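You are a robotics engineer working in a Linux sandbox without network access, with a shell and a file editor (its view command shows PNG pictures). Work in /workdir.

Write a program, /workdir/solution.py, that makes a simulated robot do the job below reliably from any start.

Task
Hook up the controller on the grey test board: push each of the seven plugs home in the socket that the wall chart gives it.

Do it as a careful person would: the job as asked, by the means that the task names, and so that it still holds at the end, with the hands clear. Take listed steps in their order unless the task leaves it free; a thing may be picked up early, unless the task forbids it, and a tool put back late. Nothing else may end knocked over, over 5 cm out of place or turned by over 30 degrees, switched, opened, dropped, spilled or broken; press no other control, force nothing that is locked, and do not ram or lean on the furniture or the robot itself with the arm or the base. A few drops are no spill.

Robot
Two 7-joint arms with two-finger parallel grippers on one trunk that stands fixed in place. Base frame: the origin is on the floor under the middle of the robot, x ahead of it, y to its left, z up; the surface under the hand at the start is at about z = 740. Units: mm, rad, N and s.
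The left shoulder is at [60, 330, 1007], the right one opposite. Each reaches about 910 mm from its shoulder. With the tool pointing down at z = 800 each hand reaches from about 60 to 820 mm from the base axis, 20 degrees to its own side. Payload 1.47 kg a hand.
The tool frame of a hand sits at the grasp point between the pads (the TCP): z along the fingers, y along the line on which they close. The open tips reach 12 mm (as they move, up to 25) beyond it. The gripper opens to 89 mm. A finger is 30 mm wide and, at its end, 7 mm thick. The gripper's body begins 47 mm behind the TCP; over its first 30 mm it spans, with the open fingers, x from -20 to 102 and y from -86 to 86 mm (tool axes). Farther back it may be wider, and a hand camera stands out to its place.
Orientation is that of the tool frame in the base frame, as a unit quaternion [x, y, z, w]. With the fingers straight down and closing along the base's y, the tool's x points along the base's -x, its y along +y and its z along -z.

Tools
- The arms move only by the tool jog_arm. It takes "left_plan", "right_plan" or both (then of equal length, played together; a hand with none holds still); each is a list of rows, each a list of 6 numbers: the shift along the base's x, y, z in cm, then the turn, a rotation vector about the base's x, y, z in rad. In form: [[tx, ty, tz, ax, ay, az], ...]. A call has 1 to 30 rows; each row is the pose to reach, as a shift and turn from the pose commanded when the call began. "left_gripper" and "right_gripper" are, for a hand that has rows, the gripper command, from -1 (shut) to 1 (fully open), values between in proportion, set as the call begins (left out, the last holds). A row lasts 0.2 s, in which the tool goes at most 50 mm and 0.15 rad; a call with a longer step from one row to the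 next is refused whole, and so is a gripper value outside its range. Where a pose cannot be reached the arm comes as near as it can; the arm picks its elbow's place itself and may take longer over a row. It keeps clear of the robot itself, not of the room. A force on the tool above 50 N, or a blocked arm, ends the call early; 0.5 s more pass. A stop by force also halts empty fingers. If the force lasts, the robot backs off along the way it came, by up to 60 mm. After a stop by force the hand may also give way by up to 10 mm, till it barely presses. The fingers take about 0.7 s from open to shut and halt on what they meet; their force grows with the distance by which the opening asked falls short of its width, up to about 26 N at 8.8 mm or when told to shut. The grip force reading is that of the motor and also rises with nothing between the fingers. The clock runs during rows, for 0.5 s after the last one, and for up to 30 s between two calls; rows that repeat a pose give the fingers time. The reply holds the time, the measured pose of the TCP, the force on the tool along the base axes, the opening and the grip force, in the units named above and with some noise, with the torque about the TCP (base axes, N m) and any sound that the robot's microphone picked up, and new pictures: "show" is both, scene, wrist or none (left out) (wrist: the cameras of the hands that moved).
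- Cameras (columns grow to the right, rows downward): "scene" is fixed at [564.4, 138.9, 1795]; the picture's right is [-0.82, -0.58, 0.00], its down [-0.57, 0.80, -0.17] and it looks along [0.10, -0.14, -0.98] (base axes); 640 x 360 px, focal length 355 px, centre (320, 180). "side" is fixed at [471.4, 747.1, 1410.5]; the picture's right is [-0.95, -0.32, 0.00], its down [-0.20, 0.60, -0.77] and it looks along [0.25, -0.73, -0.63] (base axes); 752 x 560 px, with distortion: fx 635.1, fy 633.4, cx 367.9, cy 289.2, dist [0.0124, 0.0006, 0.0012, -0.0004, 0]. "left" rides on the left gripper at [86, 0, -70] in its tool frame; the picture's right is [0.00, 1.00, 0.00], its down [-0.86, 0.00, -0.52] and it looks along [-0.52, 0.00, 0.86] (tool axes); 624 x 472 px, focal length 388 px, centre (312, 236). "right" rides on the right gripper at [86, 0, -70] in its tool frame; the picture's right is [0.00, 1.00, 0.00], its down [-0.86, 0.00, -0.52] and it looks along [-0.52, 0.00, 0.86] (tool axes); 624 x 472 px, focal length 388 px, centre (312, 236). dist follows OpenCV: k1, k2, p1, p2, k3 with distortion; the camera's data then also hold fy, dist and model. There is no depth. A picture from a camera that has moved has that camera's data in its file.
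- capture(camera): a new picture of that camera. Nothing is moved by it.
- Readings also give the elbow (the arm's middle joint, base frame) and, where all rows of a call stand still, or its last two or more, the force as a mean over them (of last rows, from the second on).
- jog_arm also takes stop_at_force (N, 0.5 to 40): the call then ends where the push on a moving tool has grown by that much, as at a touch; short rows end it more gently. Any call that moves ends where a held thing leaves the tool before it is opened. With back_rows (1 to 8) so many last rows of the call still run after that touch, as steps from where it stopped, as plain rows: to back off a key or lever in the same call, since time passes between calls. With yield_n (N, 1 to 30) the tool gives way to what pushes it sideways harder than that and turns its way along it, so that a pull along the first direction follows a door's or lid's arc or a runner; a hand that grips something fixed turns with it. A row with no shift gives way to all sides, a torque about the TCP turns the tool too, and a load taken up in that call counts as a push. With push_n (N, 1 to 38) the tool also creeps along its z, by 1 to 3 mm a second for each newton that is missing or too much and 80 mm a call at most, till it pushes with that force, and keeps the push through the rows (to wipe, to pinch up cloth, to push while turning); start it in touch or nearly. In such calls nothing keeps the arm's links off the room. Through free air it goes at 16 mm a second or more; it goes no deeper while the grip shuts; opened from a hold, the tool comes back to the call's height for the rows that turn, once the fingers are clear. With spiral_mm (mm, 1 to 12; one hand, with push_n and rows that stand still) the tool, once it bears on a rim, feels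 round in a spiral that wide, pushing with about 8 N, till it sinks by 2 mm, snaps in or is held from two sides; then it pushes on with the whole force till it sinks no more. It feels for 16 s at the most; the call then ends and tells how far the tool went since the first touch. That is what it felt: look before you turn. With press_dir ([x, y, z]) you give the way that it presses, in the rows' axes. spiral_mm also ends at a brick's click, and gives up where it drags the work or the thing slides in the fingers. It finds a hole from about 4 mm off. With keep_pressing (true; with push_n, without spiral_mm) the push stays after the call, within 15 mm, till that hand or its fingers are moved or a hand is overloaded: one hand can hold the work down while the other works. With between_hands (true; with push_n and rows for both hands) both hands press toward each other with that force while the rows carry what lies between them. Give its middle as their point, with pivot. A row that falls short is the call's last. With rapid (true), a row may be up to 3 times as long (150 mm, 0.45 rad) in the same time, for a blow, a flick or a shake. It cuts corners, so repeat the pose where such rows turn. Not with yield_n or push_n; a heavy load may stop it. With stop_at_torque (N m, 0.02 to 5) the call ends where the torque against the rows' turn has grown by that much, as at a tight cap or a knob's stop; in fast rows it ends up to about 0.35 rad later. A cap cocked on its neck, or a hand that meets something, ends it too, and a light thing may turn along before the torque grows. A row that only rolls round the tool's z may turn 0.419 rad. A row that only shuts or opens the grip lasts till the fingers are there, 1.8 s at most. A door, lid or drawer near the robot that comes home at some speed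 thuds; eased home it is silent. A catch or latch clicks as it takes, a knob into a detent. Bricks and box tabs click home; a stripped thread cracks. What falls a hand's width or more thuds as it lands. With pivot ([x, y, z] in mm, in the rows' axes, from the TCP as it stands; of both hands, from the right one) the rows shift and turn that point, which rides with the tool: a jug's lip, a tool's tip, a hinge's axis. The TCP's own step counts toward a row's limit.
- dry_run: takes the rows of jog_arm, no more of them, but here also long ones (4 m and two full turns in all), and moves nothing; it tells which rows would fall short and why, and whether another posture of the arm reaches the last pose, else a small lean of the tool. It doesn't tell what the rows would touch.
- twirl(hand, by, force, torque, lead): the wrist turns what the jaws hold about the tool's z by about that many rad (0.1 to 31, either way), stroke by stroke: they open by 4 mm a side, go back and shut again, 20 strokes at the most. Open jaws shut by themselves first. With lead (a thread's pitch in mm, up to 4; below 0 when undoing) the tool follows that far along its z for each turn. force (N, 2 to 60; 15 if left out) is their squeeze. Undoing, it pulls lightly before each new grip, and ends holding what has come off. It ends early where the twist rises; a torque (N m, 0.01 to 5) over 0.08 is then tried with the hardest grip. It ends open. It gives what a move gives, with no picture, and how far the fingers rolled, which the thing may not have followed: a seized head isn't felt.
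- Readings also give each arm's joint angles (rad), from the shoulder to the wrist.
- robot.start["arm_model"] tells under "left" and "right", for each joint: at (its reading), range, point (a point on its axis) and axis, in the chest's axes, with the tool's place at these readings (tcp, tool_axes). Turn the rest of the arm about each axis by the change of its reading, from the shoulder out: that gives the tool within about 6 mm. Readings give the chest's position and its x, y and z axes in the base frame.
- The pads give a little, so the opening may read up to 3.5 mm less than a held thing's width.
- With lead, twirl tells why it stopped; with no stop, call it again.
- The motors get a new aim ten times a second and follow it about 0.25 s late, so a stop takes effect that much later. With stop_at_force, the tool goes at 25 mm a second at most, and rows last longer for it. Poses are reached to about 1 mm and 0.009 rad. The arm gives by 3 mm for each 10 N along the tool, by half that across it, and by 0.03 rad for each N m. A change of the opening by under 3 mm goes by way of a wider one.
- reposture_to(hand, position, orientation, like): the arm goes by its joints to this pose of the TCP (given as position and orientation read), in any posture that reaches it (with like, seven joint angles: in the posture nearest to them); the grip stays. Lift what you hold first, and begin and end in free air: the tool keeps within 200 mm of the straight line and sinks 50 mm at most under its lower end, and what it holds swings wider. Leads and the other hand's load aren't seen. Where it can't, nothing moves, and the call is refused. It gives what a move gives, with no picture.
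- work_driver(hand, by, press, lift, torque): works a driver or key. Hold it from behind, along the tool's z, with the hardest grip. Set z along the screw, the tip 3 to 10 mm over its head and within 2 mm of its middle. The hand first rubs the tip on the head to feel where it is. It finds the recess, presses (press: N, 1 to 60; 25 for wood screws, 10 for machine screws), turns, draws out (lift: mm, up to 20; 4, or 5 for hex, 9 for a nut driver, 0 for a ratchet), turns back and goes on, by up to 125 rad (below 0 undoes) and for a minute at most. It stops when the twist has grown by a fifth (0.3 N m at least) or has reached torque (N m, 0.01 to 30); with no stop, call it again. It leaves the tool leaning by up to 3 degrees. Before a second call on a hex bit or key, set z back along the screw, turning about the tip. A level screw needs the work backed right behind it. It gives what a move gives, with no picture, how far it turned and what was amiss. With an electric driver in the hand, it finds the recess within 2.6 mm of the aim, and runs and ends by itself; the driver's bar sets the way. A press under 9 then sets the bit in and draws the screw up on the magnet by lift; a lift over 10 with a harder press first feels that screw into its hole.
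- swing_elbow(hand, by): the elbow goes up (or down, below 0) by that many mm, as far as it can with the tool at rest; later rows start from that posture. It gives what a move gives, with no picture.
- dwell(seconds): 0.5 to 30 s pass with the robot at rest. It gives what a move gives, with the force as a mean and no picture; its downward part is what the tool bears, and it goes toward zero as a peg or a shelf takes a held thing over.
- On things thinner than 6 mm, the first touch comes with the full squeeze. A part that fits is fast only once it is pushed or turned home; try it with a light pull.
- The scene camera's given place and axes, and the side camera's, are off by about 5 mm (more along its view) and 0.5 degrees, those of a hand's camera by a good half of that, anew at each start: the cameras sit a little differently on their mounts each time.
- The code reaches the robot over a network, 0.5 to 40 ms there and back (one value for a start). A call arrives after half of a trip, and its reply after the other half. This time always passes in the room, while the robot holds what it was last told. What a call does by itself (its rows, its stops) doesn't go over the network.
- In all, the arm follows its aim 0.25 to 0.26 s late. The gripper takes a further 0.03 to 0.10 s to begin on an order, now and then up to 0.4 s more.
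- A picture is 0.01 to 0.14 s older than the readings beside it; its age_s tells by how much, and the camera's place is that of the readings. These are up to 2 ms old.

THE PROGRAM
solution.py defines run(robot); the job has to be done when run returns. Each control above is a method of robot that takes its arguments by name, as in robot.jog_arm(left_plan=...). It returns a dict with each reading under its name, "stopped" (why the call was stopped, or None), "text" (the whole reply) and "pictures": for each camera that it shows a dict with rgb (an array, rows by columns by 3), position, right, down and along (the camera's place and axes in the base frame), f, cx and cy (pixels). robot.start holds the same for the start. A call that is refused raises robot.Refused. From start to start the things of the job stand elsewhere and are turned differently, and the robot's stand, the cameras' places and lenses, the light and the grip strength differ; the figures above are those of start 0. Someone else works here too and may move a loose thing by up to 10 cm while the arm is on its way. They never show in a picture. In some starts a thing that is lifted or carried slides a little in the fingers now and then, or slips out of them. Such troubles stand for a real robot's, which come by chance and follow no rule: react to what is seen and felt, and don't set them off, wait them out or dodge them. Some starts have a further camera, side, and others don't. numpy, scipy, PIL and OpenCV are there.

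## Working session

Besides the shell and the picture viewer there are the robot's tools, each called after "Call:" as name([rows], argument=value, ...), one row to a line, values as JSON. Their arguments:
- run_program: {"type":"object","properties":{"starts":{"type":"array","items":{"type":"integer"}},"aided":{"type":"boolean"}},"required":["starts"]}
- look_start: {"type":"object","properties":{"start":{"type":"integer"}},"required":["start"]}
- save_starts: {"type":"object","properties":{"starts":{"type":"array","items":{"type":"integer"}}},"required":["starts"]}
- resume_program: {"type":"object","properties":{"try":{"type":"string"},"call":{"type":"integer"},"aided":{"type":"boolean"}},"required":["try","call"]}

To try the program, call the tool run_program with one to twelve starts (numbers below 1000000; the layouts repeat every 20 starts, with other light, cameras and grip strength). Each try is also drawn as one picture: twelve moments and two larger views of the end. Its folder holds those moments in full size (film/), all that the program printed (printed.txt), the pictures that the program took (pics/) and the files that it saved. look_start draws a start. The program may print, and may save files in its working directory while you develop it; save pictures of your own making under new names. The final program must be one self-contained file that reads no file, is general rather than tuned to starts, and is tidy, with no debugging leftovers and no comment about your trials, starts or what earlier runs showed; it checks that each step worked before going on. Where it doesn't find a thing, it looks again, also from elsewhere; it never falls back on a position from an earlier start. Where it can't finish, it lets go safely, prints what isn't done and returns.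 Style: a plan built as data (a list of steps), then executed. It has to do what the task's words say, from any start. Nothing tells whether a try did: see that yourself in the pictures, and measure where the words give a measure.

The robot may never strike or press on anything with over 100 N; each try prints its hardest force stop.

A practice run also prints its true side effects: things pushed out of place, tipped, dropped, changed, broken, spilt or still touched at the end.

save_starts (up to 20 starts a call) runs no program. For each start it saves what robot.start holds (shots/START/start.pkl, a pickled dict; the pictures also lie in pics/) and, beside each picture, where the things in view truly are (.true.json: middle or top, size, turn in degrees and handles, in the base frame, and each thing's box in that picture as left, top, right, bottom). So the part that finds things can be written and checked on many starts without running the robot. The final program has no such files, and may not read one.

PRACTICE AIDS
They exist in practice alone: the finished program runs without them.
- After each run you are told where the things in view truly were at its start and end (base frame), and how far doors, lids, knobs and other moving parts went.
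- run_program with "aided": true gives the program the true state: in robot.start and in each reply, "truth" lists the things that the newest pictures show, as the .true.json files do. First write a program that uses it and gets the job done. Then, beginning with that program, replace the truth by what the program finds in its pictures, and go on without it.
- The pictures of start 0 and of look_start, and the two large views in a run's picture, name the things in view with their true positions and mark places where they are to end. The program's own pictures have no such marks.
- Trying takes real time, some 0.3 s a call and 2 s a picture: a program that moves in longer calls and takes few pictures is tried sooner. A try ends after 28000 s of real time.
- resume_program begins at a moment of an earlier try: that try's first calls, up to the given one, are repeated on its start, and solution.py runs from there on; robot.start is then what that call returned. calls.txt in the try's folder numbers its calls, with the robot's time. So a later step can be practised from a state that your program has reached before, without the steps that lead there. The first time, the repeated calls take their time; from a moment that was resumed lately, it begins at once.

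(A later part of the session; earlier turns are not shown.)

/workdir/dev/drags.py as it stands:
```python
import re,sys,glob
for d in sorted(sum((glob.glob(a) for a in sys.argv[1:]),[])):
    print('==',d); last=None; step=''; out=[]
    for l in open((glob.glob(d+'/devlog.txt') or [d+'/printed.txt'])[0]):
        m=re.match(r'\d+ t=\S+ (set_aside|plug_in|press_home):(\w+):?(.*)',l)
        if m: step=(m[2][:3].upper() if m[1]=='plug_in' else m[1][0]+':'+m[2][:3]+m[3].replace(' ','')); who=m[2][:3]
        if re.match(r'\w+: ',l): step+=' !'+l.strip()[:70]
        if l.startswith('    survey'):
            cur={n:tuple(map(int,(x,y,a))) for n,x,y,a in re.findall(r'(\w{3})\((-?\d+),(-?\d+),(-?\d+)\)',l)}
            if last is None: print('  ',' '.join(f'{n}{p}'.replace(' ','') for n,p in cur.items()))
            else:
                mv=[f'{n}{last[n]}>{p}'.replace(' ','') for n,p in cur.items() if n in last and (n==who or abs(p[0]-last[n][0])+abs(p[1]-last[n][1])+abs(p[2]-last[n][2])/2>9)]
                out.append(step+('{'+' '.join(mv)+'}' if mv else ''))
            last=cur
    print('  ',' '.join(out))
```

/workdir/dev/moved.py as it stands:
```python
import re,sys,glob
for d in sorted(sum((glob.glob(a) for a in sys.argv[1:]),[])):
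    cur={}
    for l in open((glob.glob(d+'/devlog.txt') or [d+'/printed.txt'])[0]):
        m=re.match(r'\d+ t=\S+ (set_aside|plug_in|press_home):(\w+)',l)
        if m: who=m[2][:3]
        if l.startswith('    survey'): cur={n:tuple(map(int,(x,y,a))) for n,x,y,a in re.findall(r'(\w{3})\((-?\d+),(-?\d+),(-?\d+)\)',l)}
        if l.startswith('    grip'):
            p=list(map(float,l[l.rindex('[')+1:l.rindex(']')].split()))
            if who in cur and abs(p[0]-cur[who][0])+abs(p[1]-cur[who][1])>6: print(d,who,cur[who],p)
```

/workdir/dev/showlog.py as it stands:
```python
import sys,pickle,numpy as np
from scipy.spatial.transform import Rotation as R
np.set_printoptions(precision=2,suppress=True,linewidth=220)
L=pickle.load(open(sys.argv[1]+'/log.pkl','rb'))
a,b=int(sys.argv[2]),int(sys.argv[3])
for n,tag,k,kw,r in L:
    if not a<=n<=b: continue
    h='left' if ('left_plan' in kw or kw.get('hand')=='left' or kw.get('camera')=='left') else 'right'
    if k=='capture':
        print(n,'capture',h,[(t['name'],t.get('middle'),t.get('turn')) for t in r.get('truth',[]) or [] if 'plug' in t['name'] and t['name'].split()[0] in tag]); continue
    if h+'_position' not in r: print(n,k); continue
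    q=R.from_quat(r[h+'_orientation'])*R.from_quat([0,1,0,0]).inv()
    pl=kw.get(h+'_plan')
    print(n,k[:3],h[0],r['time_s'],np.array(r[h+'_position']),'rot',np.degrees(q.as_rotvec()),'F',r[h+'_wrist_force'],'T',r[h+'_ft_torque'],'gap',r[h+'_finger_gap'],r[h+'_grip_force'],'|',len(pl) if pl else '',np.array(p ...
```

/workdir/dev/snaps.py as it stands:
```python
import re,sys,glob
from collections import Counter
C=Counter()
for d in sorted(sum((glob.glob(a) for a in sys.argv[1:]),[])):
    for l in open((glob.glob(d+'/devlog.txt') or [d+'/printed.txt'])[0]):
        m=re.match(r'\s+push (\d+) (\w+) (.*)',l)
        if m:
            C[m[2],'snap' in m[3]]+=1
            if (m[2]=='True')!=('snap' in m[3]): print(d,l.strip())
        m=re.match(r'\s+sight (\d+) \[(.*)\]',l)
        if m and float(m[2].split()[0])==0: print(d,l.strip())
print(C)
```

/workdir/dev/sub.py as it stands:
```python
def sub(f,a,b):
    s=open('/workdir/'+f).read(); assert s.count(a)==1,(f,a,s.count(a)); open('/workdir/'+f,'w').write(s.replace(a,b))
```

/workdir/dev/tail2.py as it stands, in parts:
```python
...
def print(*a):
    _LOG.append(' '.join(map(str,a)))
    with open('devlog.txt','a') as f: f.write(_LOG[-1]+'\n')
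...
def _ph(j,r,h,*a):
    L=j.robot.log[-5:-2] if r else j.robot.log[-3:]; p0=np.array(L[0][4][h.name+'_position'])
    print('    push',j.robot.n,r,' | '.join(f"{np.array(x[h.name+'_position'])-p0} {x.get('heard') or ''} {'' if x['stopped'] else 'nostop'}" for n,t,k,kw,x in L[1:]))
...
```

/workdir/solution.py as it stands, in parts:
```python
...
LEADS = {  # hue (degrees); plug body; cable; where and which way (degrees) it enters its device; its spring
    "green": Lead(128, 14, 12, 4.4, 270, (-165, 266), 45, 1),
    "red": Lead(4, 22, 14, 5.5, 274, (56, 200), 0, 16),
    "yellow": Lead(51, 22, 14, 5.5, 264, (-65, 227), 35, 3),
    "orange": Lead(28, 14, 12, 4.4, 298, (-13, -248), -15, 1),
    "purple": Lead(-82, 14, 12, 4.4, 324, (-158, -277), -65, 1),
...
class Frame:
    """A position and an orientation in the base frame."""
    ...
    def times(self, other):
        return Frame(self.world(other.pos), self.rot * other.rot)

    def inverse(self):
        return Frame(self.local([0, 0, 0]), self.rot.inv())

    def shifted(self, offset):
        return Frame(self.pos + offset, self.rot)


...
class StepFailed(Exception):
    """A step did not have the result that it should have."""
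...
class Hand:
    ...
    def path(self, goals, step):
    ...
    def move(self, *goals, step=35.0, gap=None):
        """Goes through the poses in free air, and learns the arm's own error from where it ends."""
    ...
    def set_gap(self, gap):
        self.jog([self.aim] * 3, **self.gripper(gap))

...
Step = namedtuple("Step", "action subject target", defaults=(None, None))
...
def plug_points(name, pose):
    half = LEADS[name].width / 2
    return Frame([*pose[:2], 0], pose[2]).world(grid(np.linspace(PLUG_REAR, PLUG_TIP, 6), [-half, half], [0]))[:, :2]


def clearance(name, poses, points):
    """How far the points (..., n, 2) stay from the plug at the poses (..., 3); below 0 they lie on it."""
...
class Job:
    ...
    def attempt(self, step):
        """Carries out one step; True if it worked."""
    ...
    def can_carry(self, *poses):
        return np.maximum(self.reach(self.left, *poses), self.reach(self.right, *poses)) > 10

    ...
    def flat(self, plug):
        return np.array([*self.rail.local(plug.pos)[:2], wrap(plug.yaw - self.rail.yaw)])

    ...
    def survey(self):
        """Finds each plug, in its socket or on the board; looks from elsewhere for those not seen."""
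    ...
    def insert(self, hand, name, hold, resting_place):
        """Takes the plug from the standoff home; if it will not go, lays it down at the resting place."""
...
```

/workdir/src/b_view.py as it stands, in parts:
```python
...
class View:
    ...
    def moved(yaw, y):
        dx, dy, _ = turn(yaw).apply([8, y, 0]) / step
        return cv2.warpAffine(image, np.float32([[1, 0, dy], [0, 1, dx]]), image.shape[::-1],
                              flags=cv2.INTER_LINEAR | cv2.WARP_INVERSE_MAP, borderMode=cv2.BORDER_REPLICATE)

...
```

```bash
cd /workdir; cat > dev/rep.sh <<'E'
python3 dev/drags.py "runs/$1*" | grep -v '^   bla(' | sed -E 's/s:(...)(\[[-0-9,]*\])\{\1\([-0-9,]*\)>(\([-0-9,]*\))\}/s:\1/g' | paste - - | sed 's/== runs\///'
grep -E "heard|STOP|Traceback|push [0-9]+ False|seat .*(-1[1-9]|None)" runs/$1*/devlog.txt | cut -c1-170| head -40; python3 dev/snaps.py "runs/$1*" | grep -v sight; python3 dev/moved.py "runs/$1*"
E
sh dev/rep.sh 015
```

```text
015_start114	   s:yel RED YEL GRE s:ora BLA ORA BLU PUR PUR
015_start156	   s:gre s:yel RED YEL GRE s:pur s:ora BLA ORA BLU PUR PUR
015_start157	   s:gre RED YEL GRE s:blu s:ora BLA ORA BLU PUR PUR
015_start159	   s:yel RED YEL GRE s:pur s:blu s:ora BLA ORA BLU PUR PUR
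015_start2160	   s:yel RED YEL GRE s:blu s:ora[-125,-125,0]{blu(-125,-36,2)>(-131,-46,13) ora(-68,-128,-2)>(-115,-118,17)} BLA ORA BLU PUR PUR
015_start3163	   s:gre s:yel RED YEL GRE BLA ORA BLU PUR PUR
015_start4164	   RED YEL GRE s:pur s:blu BLA ORA BLU PUR PUR
015_start5166	   s:yel RED YEL GRE s:pur s:blu s:ora[-125,-138,0]{blu(-122,-50,11)>(-123,-53,23) ora(-67,-140,-12)>(-119,-134,8)} BLA ORA BLU PUR PUR
015_start6167	   RED YEL GRE s:ora BLA ORA BLU PUR PUR
015_start7171	   s:gre s:yel RED YEL GRE s:blu BLA ORA BLU PUR PUR
015_start8172	   s:gre RED YEL GRE s:ora BLA ORA BLU PUR PUR
015_start9175	   s:yel RED YEL GRE s:pur BLA ORA BLU PUR PUR
runs/015_start114/devlog.txt:    push 106 False [ 4.6  0.5 -1.6]   | [-4.2  2.3 -0.8]  nostop
runs/015_start156/devlog.txt:    push 165 False [ 4.  -1.8 -0.8]   | [-3.6 -2.4 -0.7]  nostop
runs/015_start5166/devlog.txt:    push 76 False [ 9.4  1.2 -0.6]   | [-0.9  0.8 -0.2]  nostop
runs/015_start114 push 76 True [-0.7  1.5 -1.4]  nostop | [-1.6  0.9 15.7]  nostop
runs/015_start114 push 93 True [0.  0.1 0.8]  nostop | [ 0.2  1.8 16. ]  nostop
runs/015_start114 push 113 True [ 0.   0.  -0.1]  nostop | [ 0.   1.  17.2]  nostop
runs/015_start114 push 149 True [-0.5 -0.4  0.8]  nostop | [-0.3  0.1 17.5]  nostop
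runs/015_start114 push 170 True [0. 0. 0.]  nostop | [-1.4  0.7 15.9]  nostop
runs/015_start114 push 191 True [ 0.1 -0.4 -0.6]  nostop | [ 0.2 -0.5 16.2]  nostop
runs/015_start114 push 208 True [-0.1 -1.1 -0.5]  nostop | [-1.2  0.  17.8]  nostop
runs/015_start156 push 90 True [0.1 0.  0.1]  nostop | [ 0.1  0.2 17. ]  nostop
runs/015_start156 push 107 True [-0.3  1.6  1.2]  nostop | [-0.8  1.3 18.8]  nostop
runs/015_start156 push 124 True [0.1 0.  1.2]  nostop | [-0.1 -0.2 17.1]  nostop
runs/015_start156 push 172 True [0.  0.1 1.2]  nostop | [-0.4  0.4 18.6]  nostop
runs/015_start156 push 189 True [-0.8  0.7  0.9]  nostop | [-0.1  1.2 18.2]  nostop
runs/015_start156 push 210 True [-0.1  0.1  0. ]  nostop | [ 0.   0.2 17.8]  nostop
runs/015_start156 push 231 True [0. 0. 0.]  nostop | [ 0.3  0.  17.2]  nostop
runs/015_start157 push 75 True [0.2 0.  2. ]  nostop | [ 0.5 -0.1 19.4]  nostop
runs/015_start157 push 92 True [0.  0.  0.9]  nostop | [-0.1  1.  17.8]  nostop
runs/015_start157 push 109 True [0.  0.  0.1]  nostop | [ 0.2 -0.2 18.8]  nostop
runs/015_start157 push 158 True [0. 0. 0.]  nostop | [ 0.1 -1.3 16.6]  nostop
runs/015_start157 push 179 True [0.1 0.8 0.2]  nostop | [-0.2  1.1 17.3]  nostop
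runs/015_start157 push 200 True [-0.2  0.8 -0.1]  nostop | [ 1.4  1.4 17.3]  nostop
runs/015_start157 push 221 True [0.  0.  0.1]  nostop | [-0.2  0.6 16.8]  nostop
runs/015_start159 push 80 True [0. 0. 0.]  nostop | [ 0.7 -0.4 15.8]  nostop
runs/015_start159 push 97 True [0.5 0.2 0.6]  nostop | [-0.5  0.5 18.7]  nostop
runs/015_start159 push 114 True [ 0.1  1.1 -0.9]  nostop | [-0.3 -0.2 16.8]  nostop
runs/015_start159 push 177 True [-0.2 -1.   0.2]  nostop | [ 0.6 -0.8 17.9]  nostop
runs/015_start159 push 194 True [0.  0.1 0.8]  nostop | [-1.9  0.  16.7]  nostop
runs/015_start159 push 211 True [0.  0.  0.1]  nostop | [-0.2  0.1 17.6]  nostop
runs/015_start159 push 228 True [ 0.1  0.1 -0.8]  nostop | [-0.2  0.1 17. ]  nostop
runs/015_start2160 push 76 True [ 0.   0.3 -0.1]  nostop | [-0.6  0.4 17.1]  nostop
runs/015_start2160 push 93 True [0. 0. 0.]  nostop | [-0.6  0.2 16.8]  nostop
runs/015_start2160 push 110 True [0.  0.  0.1]  nostop | [ 0.8  0.1 17. ]  nostop
runs/015_start2160 push 159 True [0. 0. 0.]  nostop | [ 0.4  1.5 18.1]  nostop
runs/015_start2160 push 180 True [ 0.  -0.1  0.7]  nostop | [-0.3  0.1 17.8]  nostop
runs/015_start2160 push 201 True [-0.1 -0.2 -1.1]  nostop | [-0.4 -0.3 16.5]  nostop
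runs/015_start2160 push 218 True [0. 0. 0.]  nostop | [ 0.3  0.1 17.1]  nostop
runs/015_start3163 push 90 True [-0.1 -0.1  1.8]  nostop | [-1.  -0.9 18.4]  nostop
runs/015_start3163 push 107 True [ 0.  -0.2  0.1]  nostop | [ 0.4  1.1 17.8]  nostop
runs/015_start3163 push 124 True [-0.3 -1.3  0.3]  nostop | [-0.1 -0.3 16.6]  nostop
runs/015_start3163 push 141 True [0.  0.4 0.2]  nostop | [ 0.2  0.  17.9]  nostop
runs/015_start3163 push 158 True [ 0.6 -0.7  0. ]  nostop | [-0.2 -0.3 16.3]  nostop
runs/015_start3163 push 175 True [-0.6  0.9 -0.1]  nostop | [-0.8  0.7 16.7]  nostop
runs/015_start3163 push 192 True [-0.5 -0.5 -0.2]  nostop | [-0.2 -1.4 17.6]  nostop
runs/015_start4164 push 62 True [-0.4  1.3  1.1]  nostop | [-0.1  1.2 17. ]  nostop
runs/015_start4164 push 79 True [0.  0.  0.9]  nostop | [-0.1  0.2 17.5]  nostop
runs/015_start4164 push 96 True [-0.1 -1.2  1.1]  nostop | [ 0.3 -1.3 17.6]  nostop
runs/015_start4164 push 145 True [ 0.  -0.1  0. ]  nostop | [ 0.1  0.  18.7]  nostop
runs/015_start4164 push 166 True [-0.1  0.   0. ]  nostop | [-0.4  0.2 16.8]  nostop
runs/015_start4164 push 187 True [-0.2  0.4 -0.1]  nostop | [ 0.7 -0.1 16.3]  nostop
runs/015_start4164 push 204 True [0.  0.1 0. ]  nostop | [ 0.2  0.4 17.1]  nostop
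runs/015_start5166 push 83 True [-0.5  0.1  1.8]  nostop | [-0.4 -0.8 18.3]  nostop
runs/015_start5166 push 100 True [ 0.  -0.1  0. ]  nostop | [ 0.   0.  16.7]  nostop
runs/015_start5166 push 117 True [-0.2 -0.4  0. ]  nostop | [ 0.  -0.6 17. ]  nostop
runs/015_start5166 push 180 True [0. 0. 0.]  nostop | [ 0.1  0.  17.5]  nostop
runs/015_start5166 push 197 True [0.  0.1 0. ]  nostop | [-0.3  0.2 16.8]  nostop
runs/015_start5166 push 214 True [ 0.  -0.1  0. ]  nostop | [-0.5  0.1 17.9]  nostop
runs/015_start5166 push 231 True [-0.1  0.2  0. ]  nostop | [ 0.4  0.5 17. ]  nostop
runs/015_start6167 push 62 True [-0.4  0.9  0. ]  nostop | [-0.3  0.7 17.5]  nostop
runs/015_start6167 push 79 True [ 0.  -0.1  0. ]  nostop | [-0.3  0.2 16.8]  nostop
runs/015_start6167 push 96 True [0. 0. 0.]  nostop | [-0.2 -0.1 17.7]  nostop
runs/015_start6167 push 131 True [-0.4  1.  -0.1]  nostop | [-0.7  0.9 16.5]  nostop
runs/015_start6167 push 152 True [0. 0. 0.]  nostop | [ 0.1 -0.1 17.6]  nostop
runs/015_start6167 push 173 True [-0.6  0.9  0. ]  nostop | [ 0.1  1.4 15.9]  nostop
runs/015_start6167 push 190 True [ 0.  -0.5  0.2]  nostop | [ 0.  -0.6 17.7]  nostop
runs/015_start7171 push 90 True [0. 0. 0.]  nostop | [ 1.   0.3 16.6]  nostop
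runs/015_start7171 push 109 True [0.1 0.  1.1]  nostop | [-1.2 -0.5 18. ]  nostop
runs/015_start7171 push 109 True [0.1 0.  1.1]  nostop | [-1.2 -0.5 18. ]  nostop
runs/015_start7171 push 126 True [-0.5 -1.2  0.1]  nostop | [-0.5 -0.2 17.3]  nostop
runs/015_start7171 push 161 True [0. 0. 0.]  nostop | [ 0.7  0.2 17.5]  nostop
runs/015_start7171 push 182 True [0. 0. 0.]  nostop | [-0.4  0.  16.5]  nostop
runs/015_start7171 push 203 True [0. 0. 0.]  nostop | [ 0.4 -0.3 17.5]  nostop
runs/015_start7171 push 220 True [ 0.  -0.1 -1.1]  nostop | [ 0.2 -0.9 16.8]  nostop
runs/015_start8172 push 76 True [-0.5  1.5  0.8]  nostop | [ 0.4  1.8 17.6]  nostop
runs/015_start8172 push 93 True [-0.2  1.1 -0.5]  nostop | [-1.3  1.1 16.2]  nostop
runs/015_start8172 push 110 True [-0.5 -0.1 -0.2]  nostop | [-0.5 -0.2 17.5]  nostop
runs/015_start8172 push 141 True [-0.4  0.7  1.7]  nostop | [-0.3  1.4 18. ]  nostop
runs/015_start8172 push 158 True [-0.4 -0.1  0.8]  nostop | [ 0.1 -0.6 17.3]  nostop
runs/015_start8172 push 179 True [-0.5 -1.1 -1. ]  nostop | [-0.2 -1.1 16.7]  nostop
runs/015_start8172 push 200 True [-0.3  0.3  0.1]  nostop | [ 0.2 -0.1 17. ]  nostop
runs/015_start9175 push 76 True [-0.2  1.1  0.3]  nostop | [-0.1  0.9 15.9]  nostop
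runs/015_start9175 push 93 True [ 0.1  0.5 -0.1]  nostop | [-0.6  0.5 17.1]  nostop
runs/015_start9175 push 110 True [0.2 0.1 1.1]  nostop | [-0.4  0.4 18. ]  nostop
runs/015_start9175 push 141 True [-0.4  1.4  0.1]  nostop | [-0.1  0.8 17.1]  nostop
runs/015_start9175 push 158 True [0. 0. 0.]  nostop | [ 1.   1.3 17.8]  nostop
runs/015_start9175 push 179 True [ 0.   0.  -0.7]  nostop | [-1.5  0.7 16.3]  nostop
runs/015_start9175 push 200 True [-0.6 -0.7  0. ]  nostop | [ 0.2 -0.9 16.9]  nostop
Counter({('True', False): 85, ('False', False): 3})
```

```bash
cd /workdir && python3 - <<'E'
import sys,pickle,glob; sys.path.insert(0,'dev')
from sub import sub
sub('dev/tail2.py','''    L=j.robot.log[-5:-2] if r else j.robot.log[-3:]; p0''','''    i=max(k for k,e in enumerate(j.robot.log) if 'stop_at_force' in e[3]); L=j.robot.log[i-2:i+1]; p0''')
for d in sorted(glob.glob('runs/015*')):
    L=pickle.load(open(d+'/log.pkl','rb')); print(d[-9:],sum('snap' in (r.get('heard') or '') for *_,r in L),end='; ')
E
echo; python3 dev/showlog.py runs/015_start7171 101 105 | cut -c1-250
cat > dev/faults.py <<'E'

import random
_carry=Job.carry
def carry(self,hand,name,hold,goal,lift,stop_over=0.0):
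    if lift>20 and not self.injecting and self.drops<4 and self.rng.random()<0.3:
        self.drops+=1; f=self.rng.random()
        end=goal.times(hold.in_hand.inverse()); start=hand.aim
        mid=Frame(start.pos+f*(end.pos-start.pos),Rot.from_rotvec(f*(end.rot*start.rot.inv()).as_rotvec())*start.rot); mid.pos[2]=start.pos[2]+lift
        hand.move(start.shifted([0,0,7]),start.shifted([0,0,lift]),mid,step=14); hand.set_gap(hand.gap+16); hand.set_gap(0)
        raise StepFailed(f'INJECTED drop at {f:.2f}')
    return _carry(self,hand,name,hold,goal,lift,stop_over)
Job.carry=carry
_prep=Job.prepare
def prep(self):
    self.rng=random.Random(int(self.robot.start['pictures']['scene']['rgb'].sum())); self.drops=0; self.injecting=True
    ok=_prep(self)
    name=self.rng.choice(sorted(self.loose))
    for _ in range(500):
        p=self.flat(self.loose[name]); a=self.rng.uniform(0,6.28); r=self.rng.uniform(40,100)
        q=p+[r*np.cos(a),r*np.sin(a),self.rng.uniform(-.5,.5)]; span=np.linalg.norm(q[:2]-LEADS[name].anchor)
        if -200<q[0]<-35 and -215<q[1]<185 and 90<span<LEADS[name].length-30 and self.can_carry(p,q) and all(clearance(name,q,plug_points(o,self.flat(f)))>12 for o,f in self.loose.items() if o!=name):
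            print('inject: move',name); self.attempt(Step('set_aside',name,q)); self.moved.clear(); self.survey(); break
    self.injecting=False
    return ok
Job.prepare=prep
E
cat src/*.py dev/tail2.py dev/faults.py > solution.py; python3 -m py_compile solution.py && echo ok
```

```text
_start114 7; _start156 7; _start157 7; _start159 7; start2160 7; start3163 7; start4164 7; start5166 7; start6167 7; start7171 7; start8172 7; start9175 7; 
101 jog l 170.2 [661.3  87.2 786.3] rot [ 0.46 -0.23 -0.34] F [-0.2, 0.7, -0.4] T [-0.01, -0.01, 0.0] gap 22.5 27.3 | 5 [15.33  0.61  0.8 ] {}  
102 jog l 174.6 [675.8  86.2 785.5] rot [ 0.46  0.11 -0.34] F [3.1, -1.7, -1.4] T [0.02, 0.01, -0.04] gap 22.2 26.5 | 27 [32.    0.01  0.  ] {'stop_at_force': 22} stopped in row 19 (left hand): 
103 jog l 176.5 [675.6  86.3 785.3] rot [ 0.46 -0.11 -0.46] F [0.7, -0.2, -3.1] T [0.06, 0.03, -0.02] gap 22.2 27.4 | 16 [-9.   -0.79 -0.59] {'stop_at_force': 10} stopped in row 7 (left hand):  
104 jog l 179.8 [678.1  86.  786. ] rot [ 0.57  1.38 -0.34] F [-2.9, 0.2, -0.6] T [0.06, 0.2, -0.01] gap 22.2 26.6 | 27 [32.    0.01  0.  ] {'stop_at_force': 30} stopped in row 14 (left hand): snap
105 jog l 181.7 [677.4  86.1 785.5] rot [ 0.46  0.34 -0.11] F [-0.1, -1.0, -0.8] T [0.03, 0.08, -0.04] gap 22.2 26.9 | 16 [-9.   -0.96 -0.07] {'stop_at_force': 4} stopped in row 7 (left hand):  
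ok
```

Call:
run_program(starts=[200,201,202,203,206,208,210,213,216,219], aided=true)

```text
start 200: the program ran to its end; ended at 507 s after 306 calls; force stops 0; side effects: none; picture: runs/016_start200/film.png
truly, at the start (base frame, mm): red lead middle [625.0, 239.0, 749.0]; red lead plug middle [601.0, 217.0, 751.0], turned -88.0 degrees; yellow lead middle [562.0, 212.0, 751.0]; yellow lead plug middle [625.0, 130.0, 751.0], turned -101.0 degrees; green lead middle [486.0, 192.0, 749.0]; green lead plug middle [546.0, 85.0, 750.0], turned -97.0 degrees; purple lead middle [497.0, -91.0, 750.0]; purple lead plug middle [558.0, 43.0, 750.0], turned -88.0 degrees; blue lead middle [566.0, -103.0, 749.0]; blue lead plug middle [630.0, 13.0, 750.0], turned -90.0 degrees; orange lead middle [587.0, -155.0, 752.0]; orange lead plug middle [631.0, -86.0, 750.0], turned -90.0 degrees; black lead middle [662.0, -166.0, 751.0]; black lead plug middle [652.0, -148.0, 750.0], turned -91.0 degrees; yellow nut driver middle [558.0, 463.0, 809.0], turned -90.0 degrees; long nut middle [423.0, 508.0, 747.0], turned -90.0 degrees
truly, at the end (base frame, mm): red lead middle [653.0, 192.0, 754.0]; red lead plug middle [689.0, 132.0, 765.0], turned -90.0 degrees; yellow lead middle [598.0, 171.0, 755.0]; yellow lead plug middle [689.0, 86.0, 765.0], turned -90.0 degrees; green lead middle [553.0, 213.0, 755.0]; green lead plug middle [689.0, 178.0, 765.0], turned -90.0 degrees; purple lead middle [555.0, -100.0, 754.0]; purple lead plug middle [689.0, -6.0, 765.0], turned -90.0 degrees; blue lead middle [578.0, -147.0, 751.0]; blue lead plug middle [689.0, -98.0, 765.0], turned -90.0 degrees; orange lead middle [637.0, -85.0, 756.0]; orange lead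 plug middle [689.0, 40.0, 765.0], turned -90.0 degrees; black lead middle [675.0, -107.0, 756.0]; black lead plug middle [689.0, -51.0, 765.0], turned -90.0 degrees; yellow nut driver middle [558.0, 463.0, 809.0], turned -90.0 degrees; lithium cell middle [533.0, -377.0, 775.0], turned -90.0 degrees
All seven plugs are home.

start 201: the program ran to its end; ended at 471 s after 295 calls; force stops 0; side effects: none; picture: runs/016_start201/film.png
truly, at the start (base frame, mm): red lead middle [627.0, 236.0, 749.0]; red lead plug middle [613.0, 215.0, 751.0], turned -79.0 degrees; yellow lead middle [562.0, 210.0, 751.0]; yellow lead plug middle [630.0, 143.0, 751.0], turned -92.0 degrees; green lead middle [521.0, 184.0, 750.0]; green lead plug middle [614.0, 80.0, 750.0], turned -101.0 degrees; purple lead middle [509.0, -96.0, 750.0]; purple lead plug middle [598.0, 31.0, 750.0], turned -78.0 degrees; blue lead middle [539.0, -128.0, 747.0]; blue lead plug middle [582.0, -16.0, 750.0], turned -79.0 degrees; orange lead middle [586.0, -139.0, 752.0]; orange lead plug middle [616.0, -54.0, 750.0], turned -100.0 degrees; black lead middle [664.0, -161.0, 751.0]; black lead plug middle [660.0, -129.0, 750.0], turned -86.0 degrees; yellow nut driver middle [558.0, 463.0, 809.0], turned -90.0 degrees; lithium cell middle [533.0, -377.0, 775.0], turned -90.0 degrees
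truly, at the end (base frame, mm): red lead middle [652.0, 191.0, 754.0]; red lead plug middle [689.0, 132.0, 765.0], turned -90.0 degrees; yellow lead middle [598.0, 168.0, 755.0]; yellow lead plug middle [689.0, 86.0, 765.0], turned -90.0 degrees; green lead middle [552.0, 213.0, 755.0]; green lead plug middle [688.0, 178.0, 766.0], turned -89.0 degrees; purple lead middle [555.0, -98.0, 755.0]; purple lead plug middle [689.0, -6.0, 765.0], turned -90.0 degrees; blue lead middle [579.0, -145.0, 751.0]; blue lead plug middle [689.0, -98.0, 765.0], turned -90.0 degrees; orange lead middle [636.0, -86.0, 761.0]; orange lead plug middle [689.0, 40.0, 765.0], turned -90.0 degrees; black lead middle [674.0, -110.0, 754.0]; black lead plug middle [689.0, -52.0, 765.0], turned -90.0 degrees; yellow nut driver middle [558.0, 463.0, 809.0], turned -90.0 degrees; lithium cell middle [533.0, -377.0, 775.0], turned -90.0 degrees
All seven plugs are home.

start 202: the program ran to its end; ended at 509 s after 315 calls; force stops 0; side effects: none; picture: runs/016_start202/film.png
truly, at the start (base frame, mm): red lead middle [619.0, 244.0, 750.0]; red lead plug middle [574.0, 222.0, 751.0], turned -87.0 degrees; yellow lead middle [551.0, 226.0, 751.0]; yellow lead plug middle [606.0, 165.0, 751.0], turned -89.0 degrees; green lead middle [508.0, 196.0, 750.0]; green lead plug middle [602.0, 105.0, 750.0], turned -101.0 degrees; purple lead middle [493.0, -99.0, 750.0]; purple lead plug middle [566.0, 27.0, 750.0], turned -81.0 degrees; blue lead middle [564.0, -101.0, 751.0]; blue lead plug middle [624.0, 14.0, 750.0], turned -92.0 degrees; orange lead middle [571.0, -151.0, 752.0]; orange lead plug middle [572.0, -63.0, 750.0], turned -93.0 degrees; black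 lead middle [646.0, -155.0, 752.0]; black lead plug middle [592.0, -128.0, 750.0], turned -84.0 degrees; lithium cell middle [533.0, -377.0, 775.0], turned -90.0 degrees; yellow nut driver middle [558.0, 463.0, 809.0], turned -90.0 degrees
truly, at the end (base frame, mm): red lead middle [654.0, 204.0, 755.0]; red lead plug middle [689.0, 132.0, 765.0], turned -90.0 degrees; yellow lead middle [598.0, 168.0, 756.0]; yellow lead plug middle [689.0, 86.0, 765.0], turned -90.0 degrees; green lead middle [554.0, 211.0, 755.0]; green lead plug middle [689.0, 178.0, 765.0], turned -90.0 degrees; purple lead middle [556.0, -97.0, 754.0]; purple lead plug middle [689.0, -6.0, 765.0], turned -90.0 degrees; blue lead middle [578.0, -146.0, 753.0]; blue lead plug middle [689.0, -98.0, 766.0], turned -90.0 degrees; orange lead middle [635.0, -87.0, 758.0]; orange lead plug middle [689.0, 40.0, 765.0], turned -90.0 degrees; black lead middle [674.0, -123.0, 755.0]; black lead plug middle [689.0, -51.0, 765.0], turned -90.0 degrees; yellow nut driver middle [558.0, 463.0, 809.0], turned -90.0 degrees; lithium cell middle [533.0, -377.0, 775.0], turned -90.0 degrees
All seven plugs are home.

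start 203: the program ran to its end; ended at 345 s after 217 calls; force stops 0; side effects: none; picture: runs/016_start203/film.png
truly, at the start (base frame, mm): red lead middle [632.0, 334.0, 749.0]; red lead plug middle [633.0, 306.0, 751.0], turned -84.0 degrees; yellow lead middle [564.0, 305.0, 751.0]; yellow lead plug middle [632.0, 226.0, 751.0], turned -99.0 degrees; green lead middle [501.0, 288.0, 750.0]; green lead plug middle [579.0, 188.0, 750.0], turned -94.0 degrees; purple lead middle [508.0, 7.0, 750.0]; purple lead plug middle [591.0, 137.0, 750.0], turned -83.0 degrees; blue lead middle [545.0, -16.0, 747.0]; blue lead plug middle [589.0, 98.0, 750.0], turned -91.0 degrees; orange lead middle [573.0, -54.0, 753.0]; orange lead plug middle [580.0, 21.0, 750.0], turned -98.0 degrees; black lead middle [659.0, -62.0, 751.0]; black lead plug middle [642.0, -37.0, 750.0], turned -86.0 degrees; lithium cell middle [533.0, -277.0, 775.0], turned -90.0 degrees; lithium cell middle [599.0, -277.0, 775.0], turned -90.0 degrees
truly, at the end (base frame, mm): red lead middle [652.0, 289.0, 753.0]; red lead plug middle [689.0, 232.0, 765.0], turned -90.0 degrees; yellow lead middle [598.0, 269.0, 755.0]; yellow lead plug middle [689.0, 186.0, 765.0], turned -90.0 degrees; green lead middle [554.0, 312.0, 755.0]; green lead plug middle [689.0, 278.0, 765.0], turned -90.0 degrees; purple lead middle [555.0, 1.0, 755.0]; purple lead plug middle [689.0, 94.0, 765.0], turned -90.0 degrees; blue lead middle [578.0, -50.0, 751.0]; blue lead plug middle [689.0, 2.0, 765.0], turned -90.0 degrees; orange lead middle [638.0, 15.0, 761.0]; orange lead plug middle [689.0, 140.0, 765.0], turned -90.0 degrees; black lead middle [675.0, -9.0, 754.0]; black lead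 plug middle [689.0, 48.0, 765.0], turned -90.0 degrees; lithium cell middle [533.0, -341.0, 775.0], turned -90.0 degrees; lithium cell middle [533.0, -277.0, 775.0], turned -90.0 degrees
All seven plugs are home.

start 206: the program ran to its end; ended at 497 s after 306 calls; force stops 0; side effects: none; picture: runs/016_start206/film.png
truly, at the start (base frame, mm): red lead middle [622.0, 117.0, 749.0]; red lead plug middle [579.0, 74.0, 751.0], turned -89.0 degrees; yellow lead middle [553.0, 105.0, 751.0]; yellow lead plug middle [604.0, 27.0, 751.0], turned -91.0 degrees; green lead middle [488.0, 93.0, 749.0]; green lead plug middle [553.0, -12.0, 750.0], turned -99.0 degrees; purple lead middle [526.0, -186.0, 750.0]; purple lead plug middle [618.0, -59.0, 750.0], turned -89.0 degrees; blue lead middle [552.0, -222.0, 747.0]; blue lead plug middle [613.0, -109.0, 750.0], turned -79.0 degrees; orange lead middle [587.0, -258.0, 752.0]; orange lead plug middle [632.0, -199.0, 750.0], turned -102.0 degrees; black lead middle [655.0, -264.0, 751.0]; black lead plug middle [626.0, -244.0, 750.0], turned -86.0 degrees; lithium cell middle [533.0, -477.0, 775.0], turned -90.0 degrees; lithium cell middle [599.0, -477.0, 775.0], turned -90.0 degrees
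truly, at the end (base frame, mm): red lead middle [653.0, 102.0, 754.0]; red lead plug middle [689.0, 32.0, 765.0], turned -90.0 degrees; yellow lead middle [598.0, 68.0, 756.0]; yellow lead plug middle [689.0, -14.0, 765.0], turned -90.0 degrees; green lead middle [554.0, 112.0, 755.0]; green lead plug middle [689.0, 78.0, 765.0], turned -90.0 degrees; purple lead middle [555.0, -199.0, 754.0]; purple lead plug middle [689.0, -106.0, 765.0], turned -90.0 degrees; blue lead middle [578.0, -248.0, 751.0]; blue lead plug middle [689.0, -198.0, 765.0], turned -90.0 degrees; orange lead middle [637.0, -185.0, 757.0]; orange lead plug middle [689.0, -60.0, 765.0], turned -90.0 degrees; black lead middle [675.0, -208.0, 758.0]; black lead plug middle [688.0, -151.0, 766.0], turned -90.0 degrees; yellow nut driver middle [558.0, 363.0, 809.0], turned -90.0 degrees; lithium cell middle [533.0, -477.0, 775.0], turned -90.0 degrees
All seven plugs are home.

start 208: the program ran to its end; ended at 493 s after 306 calls; force stops 0; side effects: none; picture: runs/016_start208/film.png
truly, at the start (base frame, mm): red lead middle [627.0, 238.0, 749.0]; red lead plug middle [611.0, 212.0, 751.0], turned -92.0 degrees; yellow lead middle [564.0, 217.0, 751.0]; yellow lead plug middle [636.0, 153.0, 751.0], turned -93.0 degrees; green lead middle [504.0, 194.0, 750.0]; green lead plug middle [592.0, 97.0, 750.0], turned -101.0 degrees; purple lead middle [516.0, -99.0, 750.0]; purple lead plug middle [617.0, 22.0, 750.0], turned -76.0 degrees; blue lead middle [556.0, -128.0, 747.0]; blue lead plug middle [630.0, -28.0, 750.0], turned -79.0 degrees; orange lead middle [573.0, -155.0, 753.0]; orange lead plug middle [581.0, -70.0, 750.0], turned -92.0 degrees; black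 lead middle [658.0, -141.0, 751.0]; black lead plug middle [642.0, -98.0, 750.0], turned -89.0 degrees; yellow nut driver middle [558.0, 463.0, 809.0], turned -90.0 degrees; long nut middle [423.0, 508.0, 747.0], turned -90.0 degrees
truly, at the end (base frame, mm): red lead middle [653.0, 189.0, 754.0]; red lead plug middle [689.0, 132.0, 765.0], turned -90.0 degrees; yellow lead middle [598.0, 169.0, 756.0]; yellow lead plug middle [689.0, 86.0, 765.0], turned -90.0 degrees; green lead middle [554.0, 211.0, 755.0]; green lead plug middle [689.0, 178.0, 765.0], turned -90.0 degrees; purple lead middle [556.0, -97.0, 755.0]; purple lead plug middle [689.0, -6.0, 765.0], turned -90.0 degrees; blue lead middle [579.0, -144.0, 751.0]; blue lead plug middle [689.0, -98.0, 765.0], turned -90.0 degrees; orange lead middle [637.0, -86.0, 760.0]; orange lead plug middle [689.0, 40.0, 765.0], turned -90.0 degrees; black lead middle [674.0, -112.0, 754.0]; black lead plug middle [689.0, -51.0, 765.0], turned -90.0 degrees; yellow nut driver middle [558.0, 463.0, 809.0], turned -90.0 degrees; lithium cell middle [533.0, -377.0, 775.0], turned -90.0 degrees
All seven plugs are home.

start 210: the program ran to its end; ended at 633 s after 406 calls; force stops 0; side effects: none; picture: runs/016_start210/film.png
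truly, at the start (base frame, mm): red lead middle [626.0, 169.0, 749.0]; red lead plug middle [604.0, 124.0, 751.0], turned -91.0 degrees; yellow lead middle [549.0, 158.0, 751.0]; yellow lead plug middle [596.0, 76.0, 751.0], turned -98.0 degrees; green lead middle [512.0, 135.0, 750.0]; green lead plug middle [597.0, 31.0, 750.0], turned -96.0 degrees; purple lead middle [517.0, -145.0, 750.0]; purple lead plug middle [615.0, -26.0, 750.0], turned -82.0 degrees; blue lead middle [553.0, -171.0, 747.0]; blue lead plug middle [613.0, -60.0, 750.0], turned -88.0 degrees; orange lead middle [586.0, -209.0, 752.0]; orange lead plug middle [630.0, -148.0, 750.0], turned -98.0 degrees; black lead middle [649.0, -206.0, 752.0]; black lead plug middle [599.0, -195.0, 752.0], turned -89.0 degrees; lithium cell middle [533.0, -427.0, 775.0], turned -90.0 degrees; yellow nut driver middle [558.0, 413.0, 809.0], turned -90.0 degrees
truly, at the end (base frame, mm): red lead middle [652.0, 146.0, 754.0]; red lead plug middle [689.0, 82.0, 765.0], turned -90.0 degrees; yellow lead middle [598.0, 118.0, 756.0]; yellow lead plug middle [689.0, 36.0, 765.0], turned -90.0 degrees; green lead middle [553.0, 162.0, 755.0]; green lead plug middle [689.0, 128.0, 765.0], turned -90.0 degrees; purple lead middle [555.0, -149.0, 754.0]; purple lead plug middle [689.0, -56.0, 765.0], turned -90.0 degrees; blue lead middle [578.0, -201.0, 752.0]; blue lead plug middle [688.0, -148.0, 766.0], turned -90.0 degrees; orange lead middle [636.0, -134.0, 758.0]; orange lead plug middle [689.0, -10.0, 765.0], turned -90.0 degrees; black lead middle [676.0, -164.0, 757.0]; black lead plug middle [688.0, -101.0, 766.0], turned -92.0 degrees; yellow nut driver middle [558.0, 413.0, 809.0], turned -90.0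 degrees; lithium cell middle [533.0, -427.0, 775.0], turned -90.0 degrees
All seven plugs are home.

start 213: the program ran to its end; ended at 490 s after 296 calls; force stops 0; side effects: none; picture: runs/016_start213/film.png
truly, at the start (base frame, mm): red lead middle [635.0, 236.0, 749.0]; red lead plug middle [640.0, 206.0, 751.0], turned -85.0 degrees; yellow lead middle [565.0, 215.0, 751.0]; yellow lead plug middle [639.0, 151.0, 751.0], turned -95.0 degrees; green lead middle [504.0, 197.0, 750.0]; green lead plug middle [595.0, 102.0, 750.0], turned -105.0 degrees; purple lead middle [510.0, -97.0, 750.0]; purple lead plug middle [602.0, 21.0, 750.0], turned -83.0 degrees; blue lead middle [535.0, -126.0, 747.0]; blue lead plug middle [564.0, -13.0, 750.0], turned -90.0 degrees; orange lead middle [572.0, -157.0, 752.0]; orange lead plug middle [580.0, -71.0, 750.0], turned -87.0 degrees; black lead middle [648.0, -160.0, 751.0]; black lead plug middle [602.0, -133.0, 750.0], turned -82.0 degrees; lithium cell middle [533.0, -377.0, 775.0], turned -90.0 degrees; lithium cell middle [599.0, -377.0, 775.0], turned -90.0 degrees
truly, at the end (base frame, mm): red lead middle [652.0, 191.0, 751.0]; red lead plug middle [688.0, 132.0, 764.0], turned -90.0 degrees; yellow lead middle [598.0, 168.0, 755.0]; yellow lead plug middle [689.0, 86.0, 765.0], turned -90.0 degrees; green lead middle [554.0, 211.0, 755.0]; green lead plug middle [689.0, 178.0, 765.0], turned -90.0 degrees; purple lead middle [555.0, -98.0, 754.0]; purple lead plug middle [689.0, -6.0, 765.0], turned -90.0 degrees; blue lead middle [578.0, -150.0, 751.0]; blue lead plug middle [689.0, -98.0, 765.0], turned -90.0 degrees; orange lead middle [635.0, -86.0, 759.0]; orange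 lead plug middle [689.0, 40.0, 765.0], turned -90.0 degrees; black lead middle [675.0, -120.0, 756.0]; black lead plug middle [689.0, -52.0, 765.0], turned -90.0 degrees; yellow nut driver middle [558.0, 463.0, 809.0], turned -90.0 degrees; lithium cell middle [533.0, -377.0, 775.0], turned -90.0 degrees
All seven plugs are home.

start 216: the program ran to its end; ended at 382 s after 239 calls; force stops 0; side effects: none; picture: runs/016_start216/film.png
truly, at the start (base frame, mm): red lead middle [622.0, 269.0, 749.0]; red lead plug middle [584.0, 229.0, 751.0], turned -87.0 degrees; yellow lead middle [551.0, 260.0, 751.0]; yellow lead plug middle [602.0, 183.0, 751.0], turned -96.0 degrees; green lead middle [515.0, 237.0, 750.0]; green lead plug middle [608.0, 139.0, 750.0], turned -97.0 degrees; purple lead middle [525.0, -41.0, 750.0]; purple lead plug middle [626.0, 77.0, 750.0], turned -90.0 degrees; blue lead middle [533.0, -82.0, 748.0]; blue lead plug middle [565.0, 27.0, 750.0], turned -81.0 degrees; orange lead middle [589.0, -86.0, 752.0]; orange lead plug middle [623.0, 3.0, 750.0], turned -96.0 degrees; black lead middle [647.0, -106.0, 752.0]; black lead plug middle [600.0, -86.0, 750.0], turned -87.0 degrees; lithium cell middle [533.0, -327.0, 775.0], turned -90.0 degrees; yellow nut driver middle [558.0, 513.0, 809.0], turned -90.0 degrees
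truly, at the end (base frame, mm): red lead middle [653.0, 249.0, 753.0]; red lead plug middle [689.0, 182.0, 765.0], turned -90.0 degrees; yellow lead middle [598.0, 218.0, 755.0]; yellow lead plug middle [689.0, 136.0, 765.0], turned -90.0 degrees; green lead middle [553.0, 262.0, 755.0]; green lead plug middle [689.0, 228.0, 765.0], turned -90.0 degrees; purple lead middle [555.0, -49.0, 754.0]; purple lead plug middle [689.0, 44.0, 765.0], turned -90.0 degrees; blue lead middle [579.0, -95.0, 751.0]; blue lead plug middle [689.0, -48.0, 765.0], turned -90.0 degrees; orange lead middle [636.0, -36.0, 758.0]; orange lead plug middle [689.0, 90.0, 765.0], turned -90.0 degrees; black lead middle [675.0, -70.0, 757.0]; black lead plug middle [689.0, -2.0, 765.0], turned -90.0 degrees; lithium cell middle [533.0, -327.0, 775.0], turned -90.0 degrees; lithium cell middle [533.0, -391.0, 775.0], turned -90.0 degrees
All seven plugs are home.

start 219: the program ran to its end; ended at 456 s after 277 calls; force stops 0; side effects: none; picture: runs/016_start219/film.png
truly, at the start (base frame, mm): red lead middle [626.0, 190.0, 749.0]; red lead plug middle [608.0, 173.0, 751.0], turned -87.0 degrees; yellow lead middle [550.0, 169.0, 751.0]; yellow lead plug middle [600.0, 96.0, 751.0], turned -91.0 degrees; green lead middle [492.0, 138.0, 750.0]; green lead plug middle [554.0, 22.0, 750.0], turned -103.0 degrees; purple lead middle [513.0, -146.0, 750.0]; purple lead plug middle [606.0, -23.0, 750.0], turned -82.0 degrees; blue lead middle [545.0, -179.0, 747.0]; blue lead plug middle [602.0, -75.0, 750.0], turned -82.0 degrees; orange lead middle [593.0, -188.0, 752.0]; orange lead plug middle [639.0, -109.0, 750.0], turned -97.0 degrees; black lead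 middle [656.0, -195.0, 751.0]; black lead plug middle [632.0, -157.0, 750.0], turned -88.0 degrees; lithium cell middle [533.0, -427.0, 775.0], turned -90.0 degrees; lithium cell middle [599.0, -427.0, 775.0], turned -90.0 degrees
truly, at the end (base frame, mm): red lead middle [653.0, 138.0, 755.0]; red lead plug middle [689.0, 82.0, 765.0], turned -90.0 degrees; yellow lead middle [598.0, 120.0, 756.0]; yellow lead plug middle [689.0, 36.0, 765.0], turned -90.0 degrees; green lead middle [553.0, 163.0, 755.0]; green lead plug middle [689.0, 128.0, 765.0], turned -90.0 degrees; purple lead middle [556.0, -148.0, 755.0]; purple lead plug middle [689.0, -56.0, 765.0], turned -90.0 degrees; blue lead middle [579.0, -195.0, 750.0]; blue lead plug middle [689.0, -148.0, 764.0], turned -90.0 degrees; orange lead middle [636.0, -136.0, 760.0]; orange lead plug middle [689.0, -10.0, 765.0], turned -90.0 degrees; black lead middle [674.0, -162.0, 753.0]; black lead plug middle [689.0, -102.0, 765.0], turned -90.0 degrees; yellow nut driver middle [558.0, 413.0, 809.0], turned -90.0 degrees; lithium cell middle [533.0, -427.0, 775.0], turned -90.0 degrees
All seven plugs are home.
```

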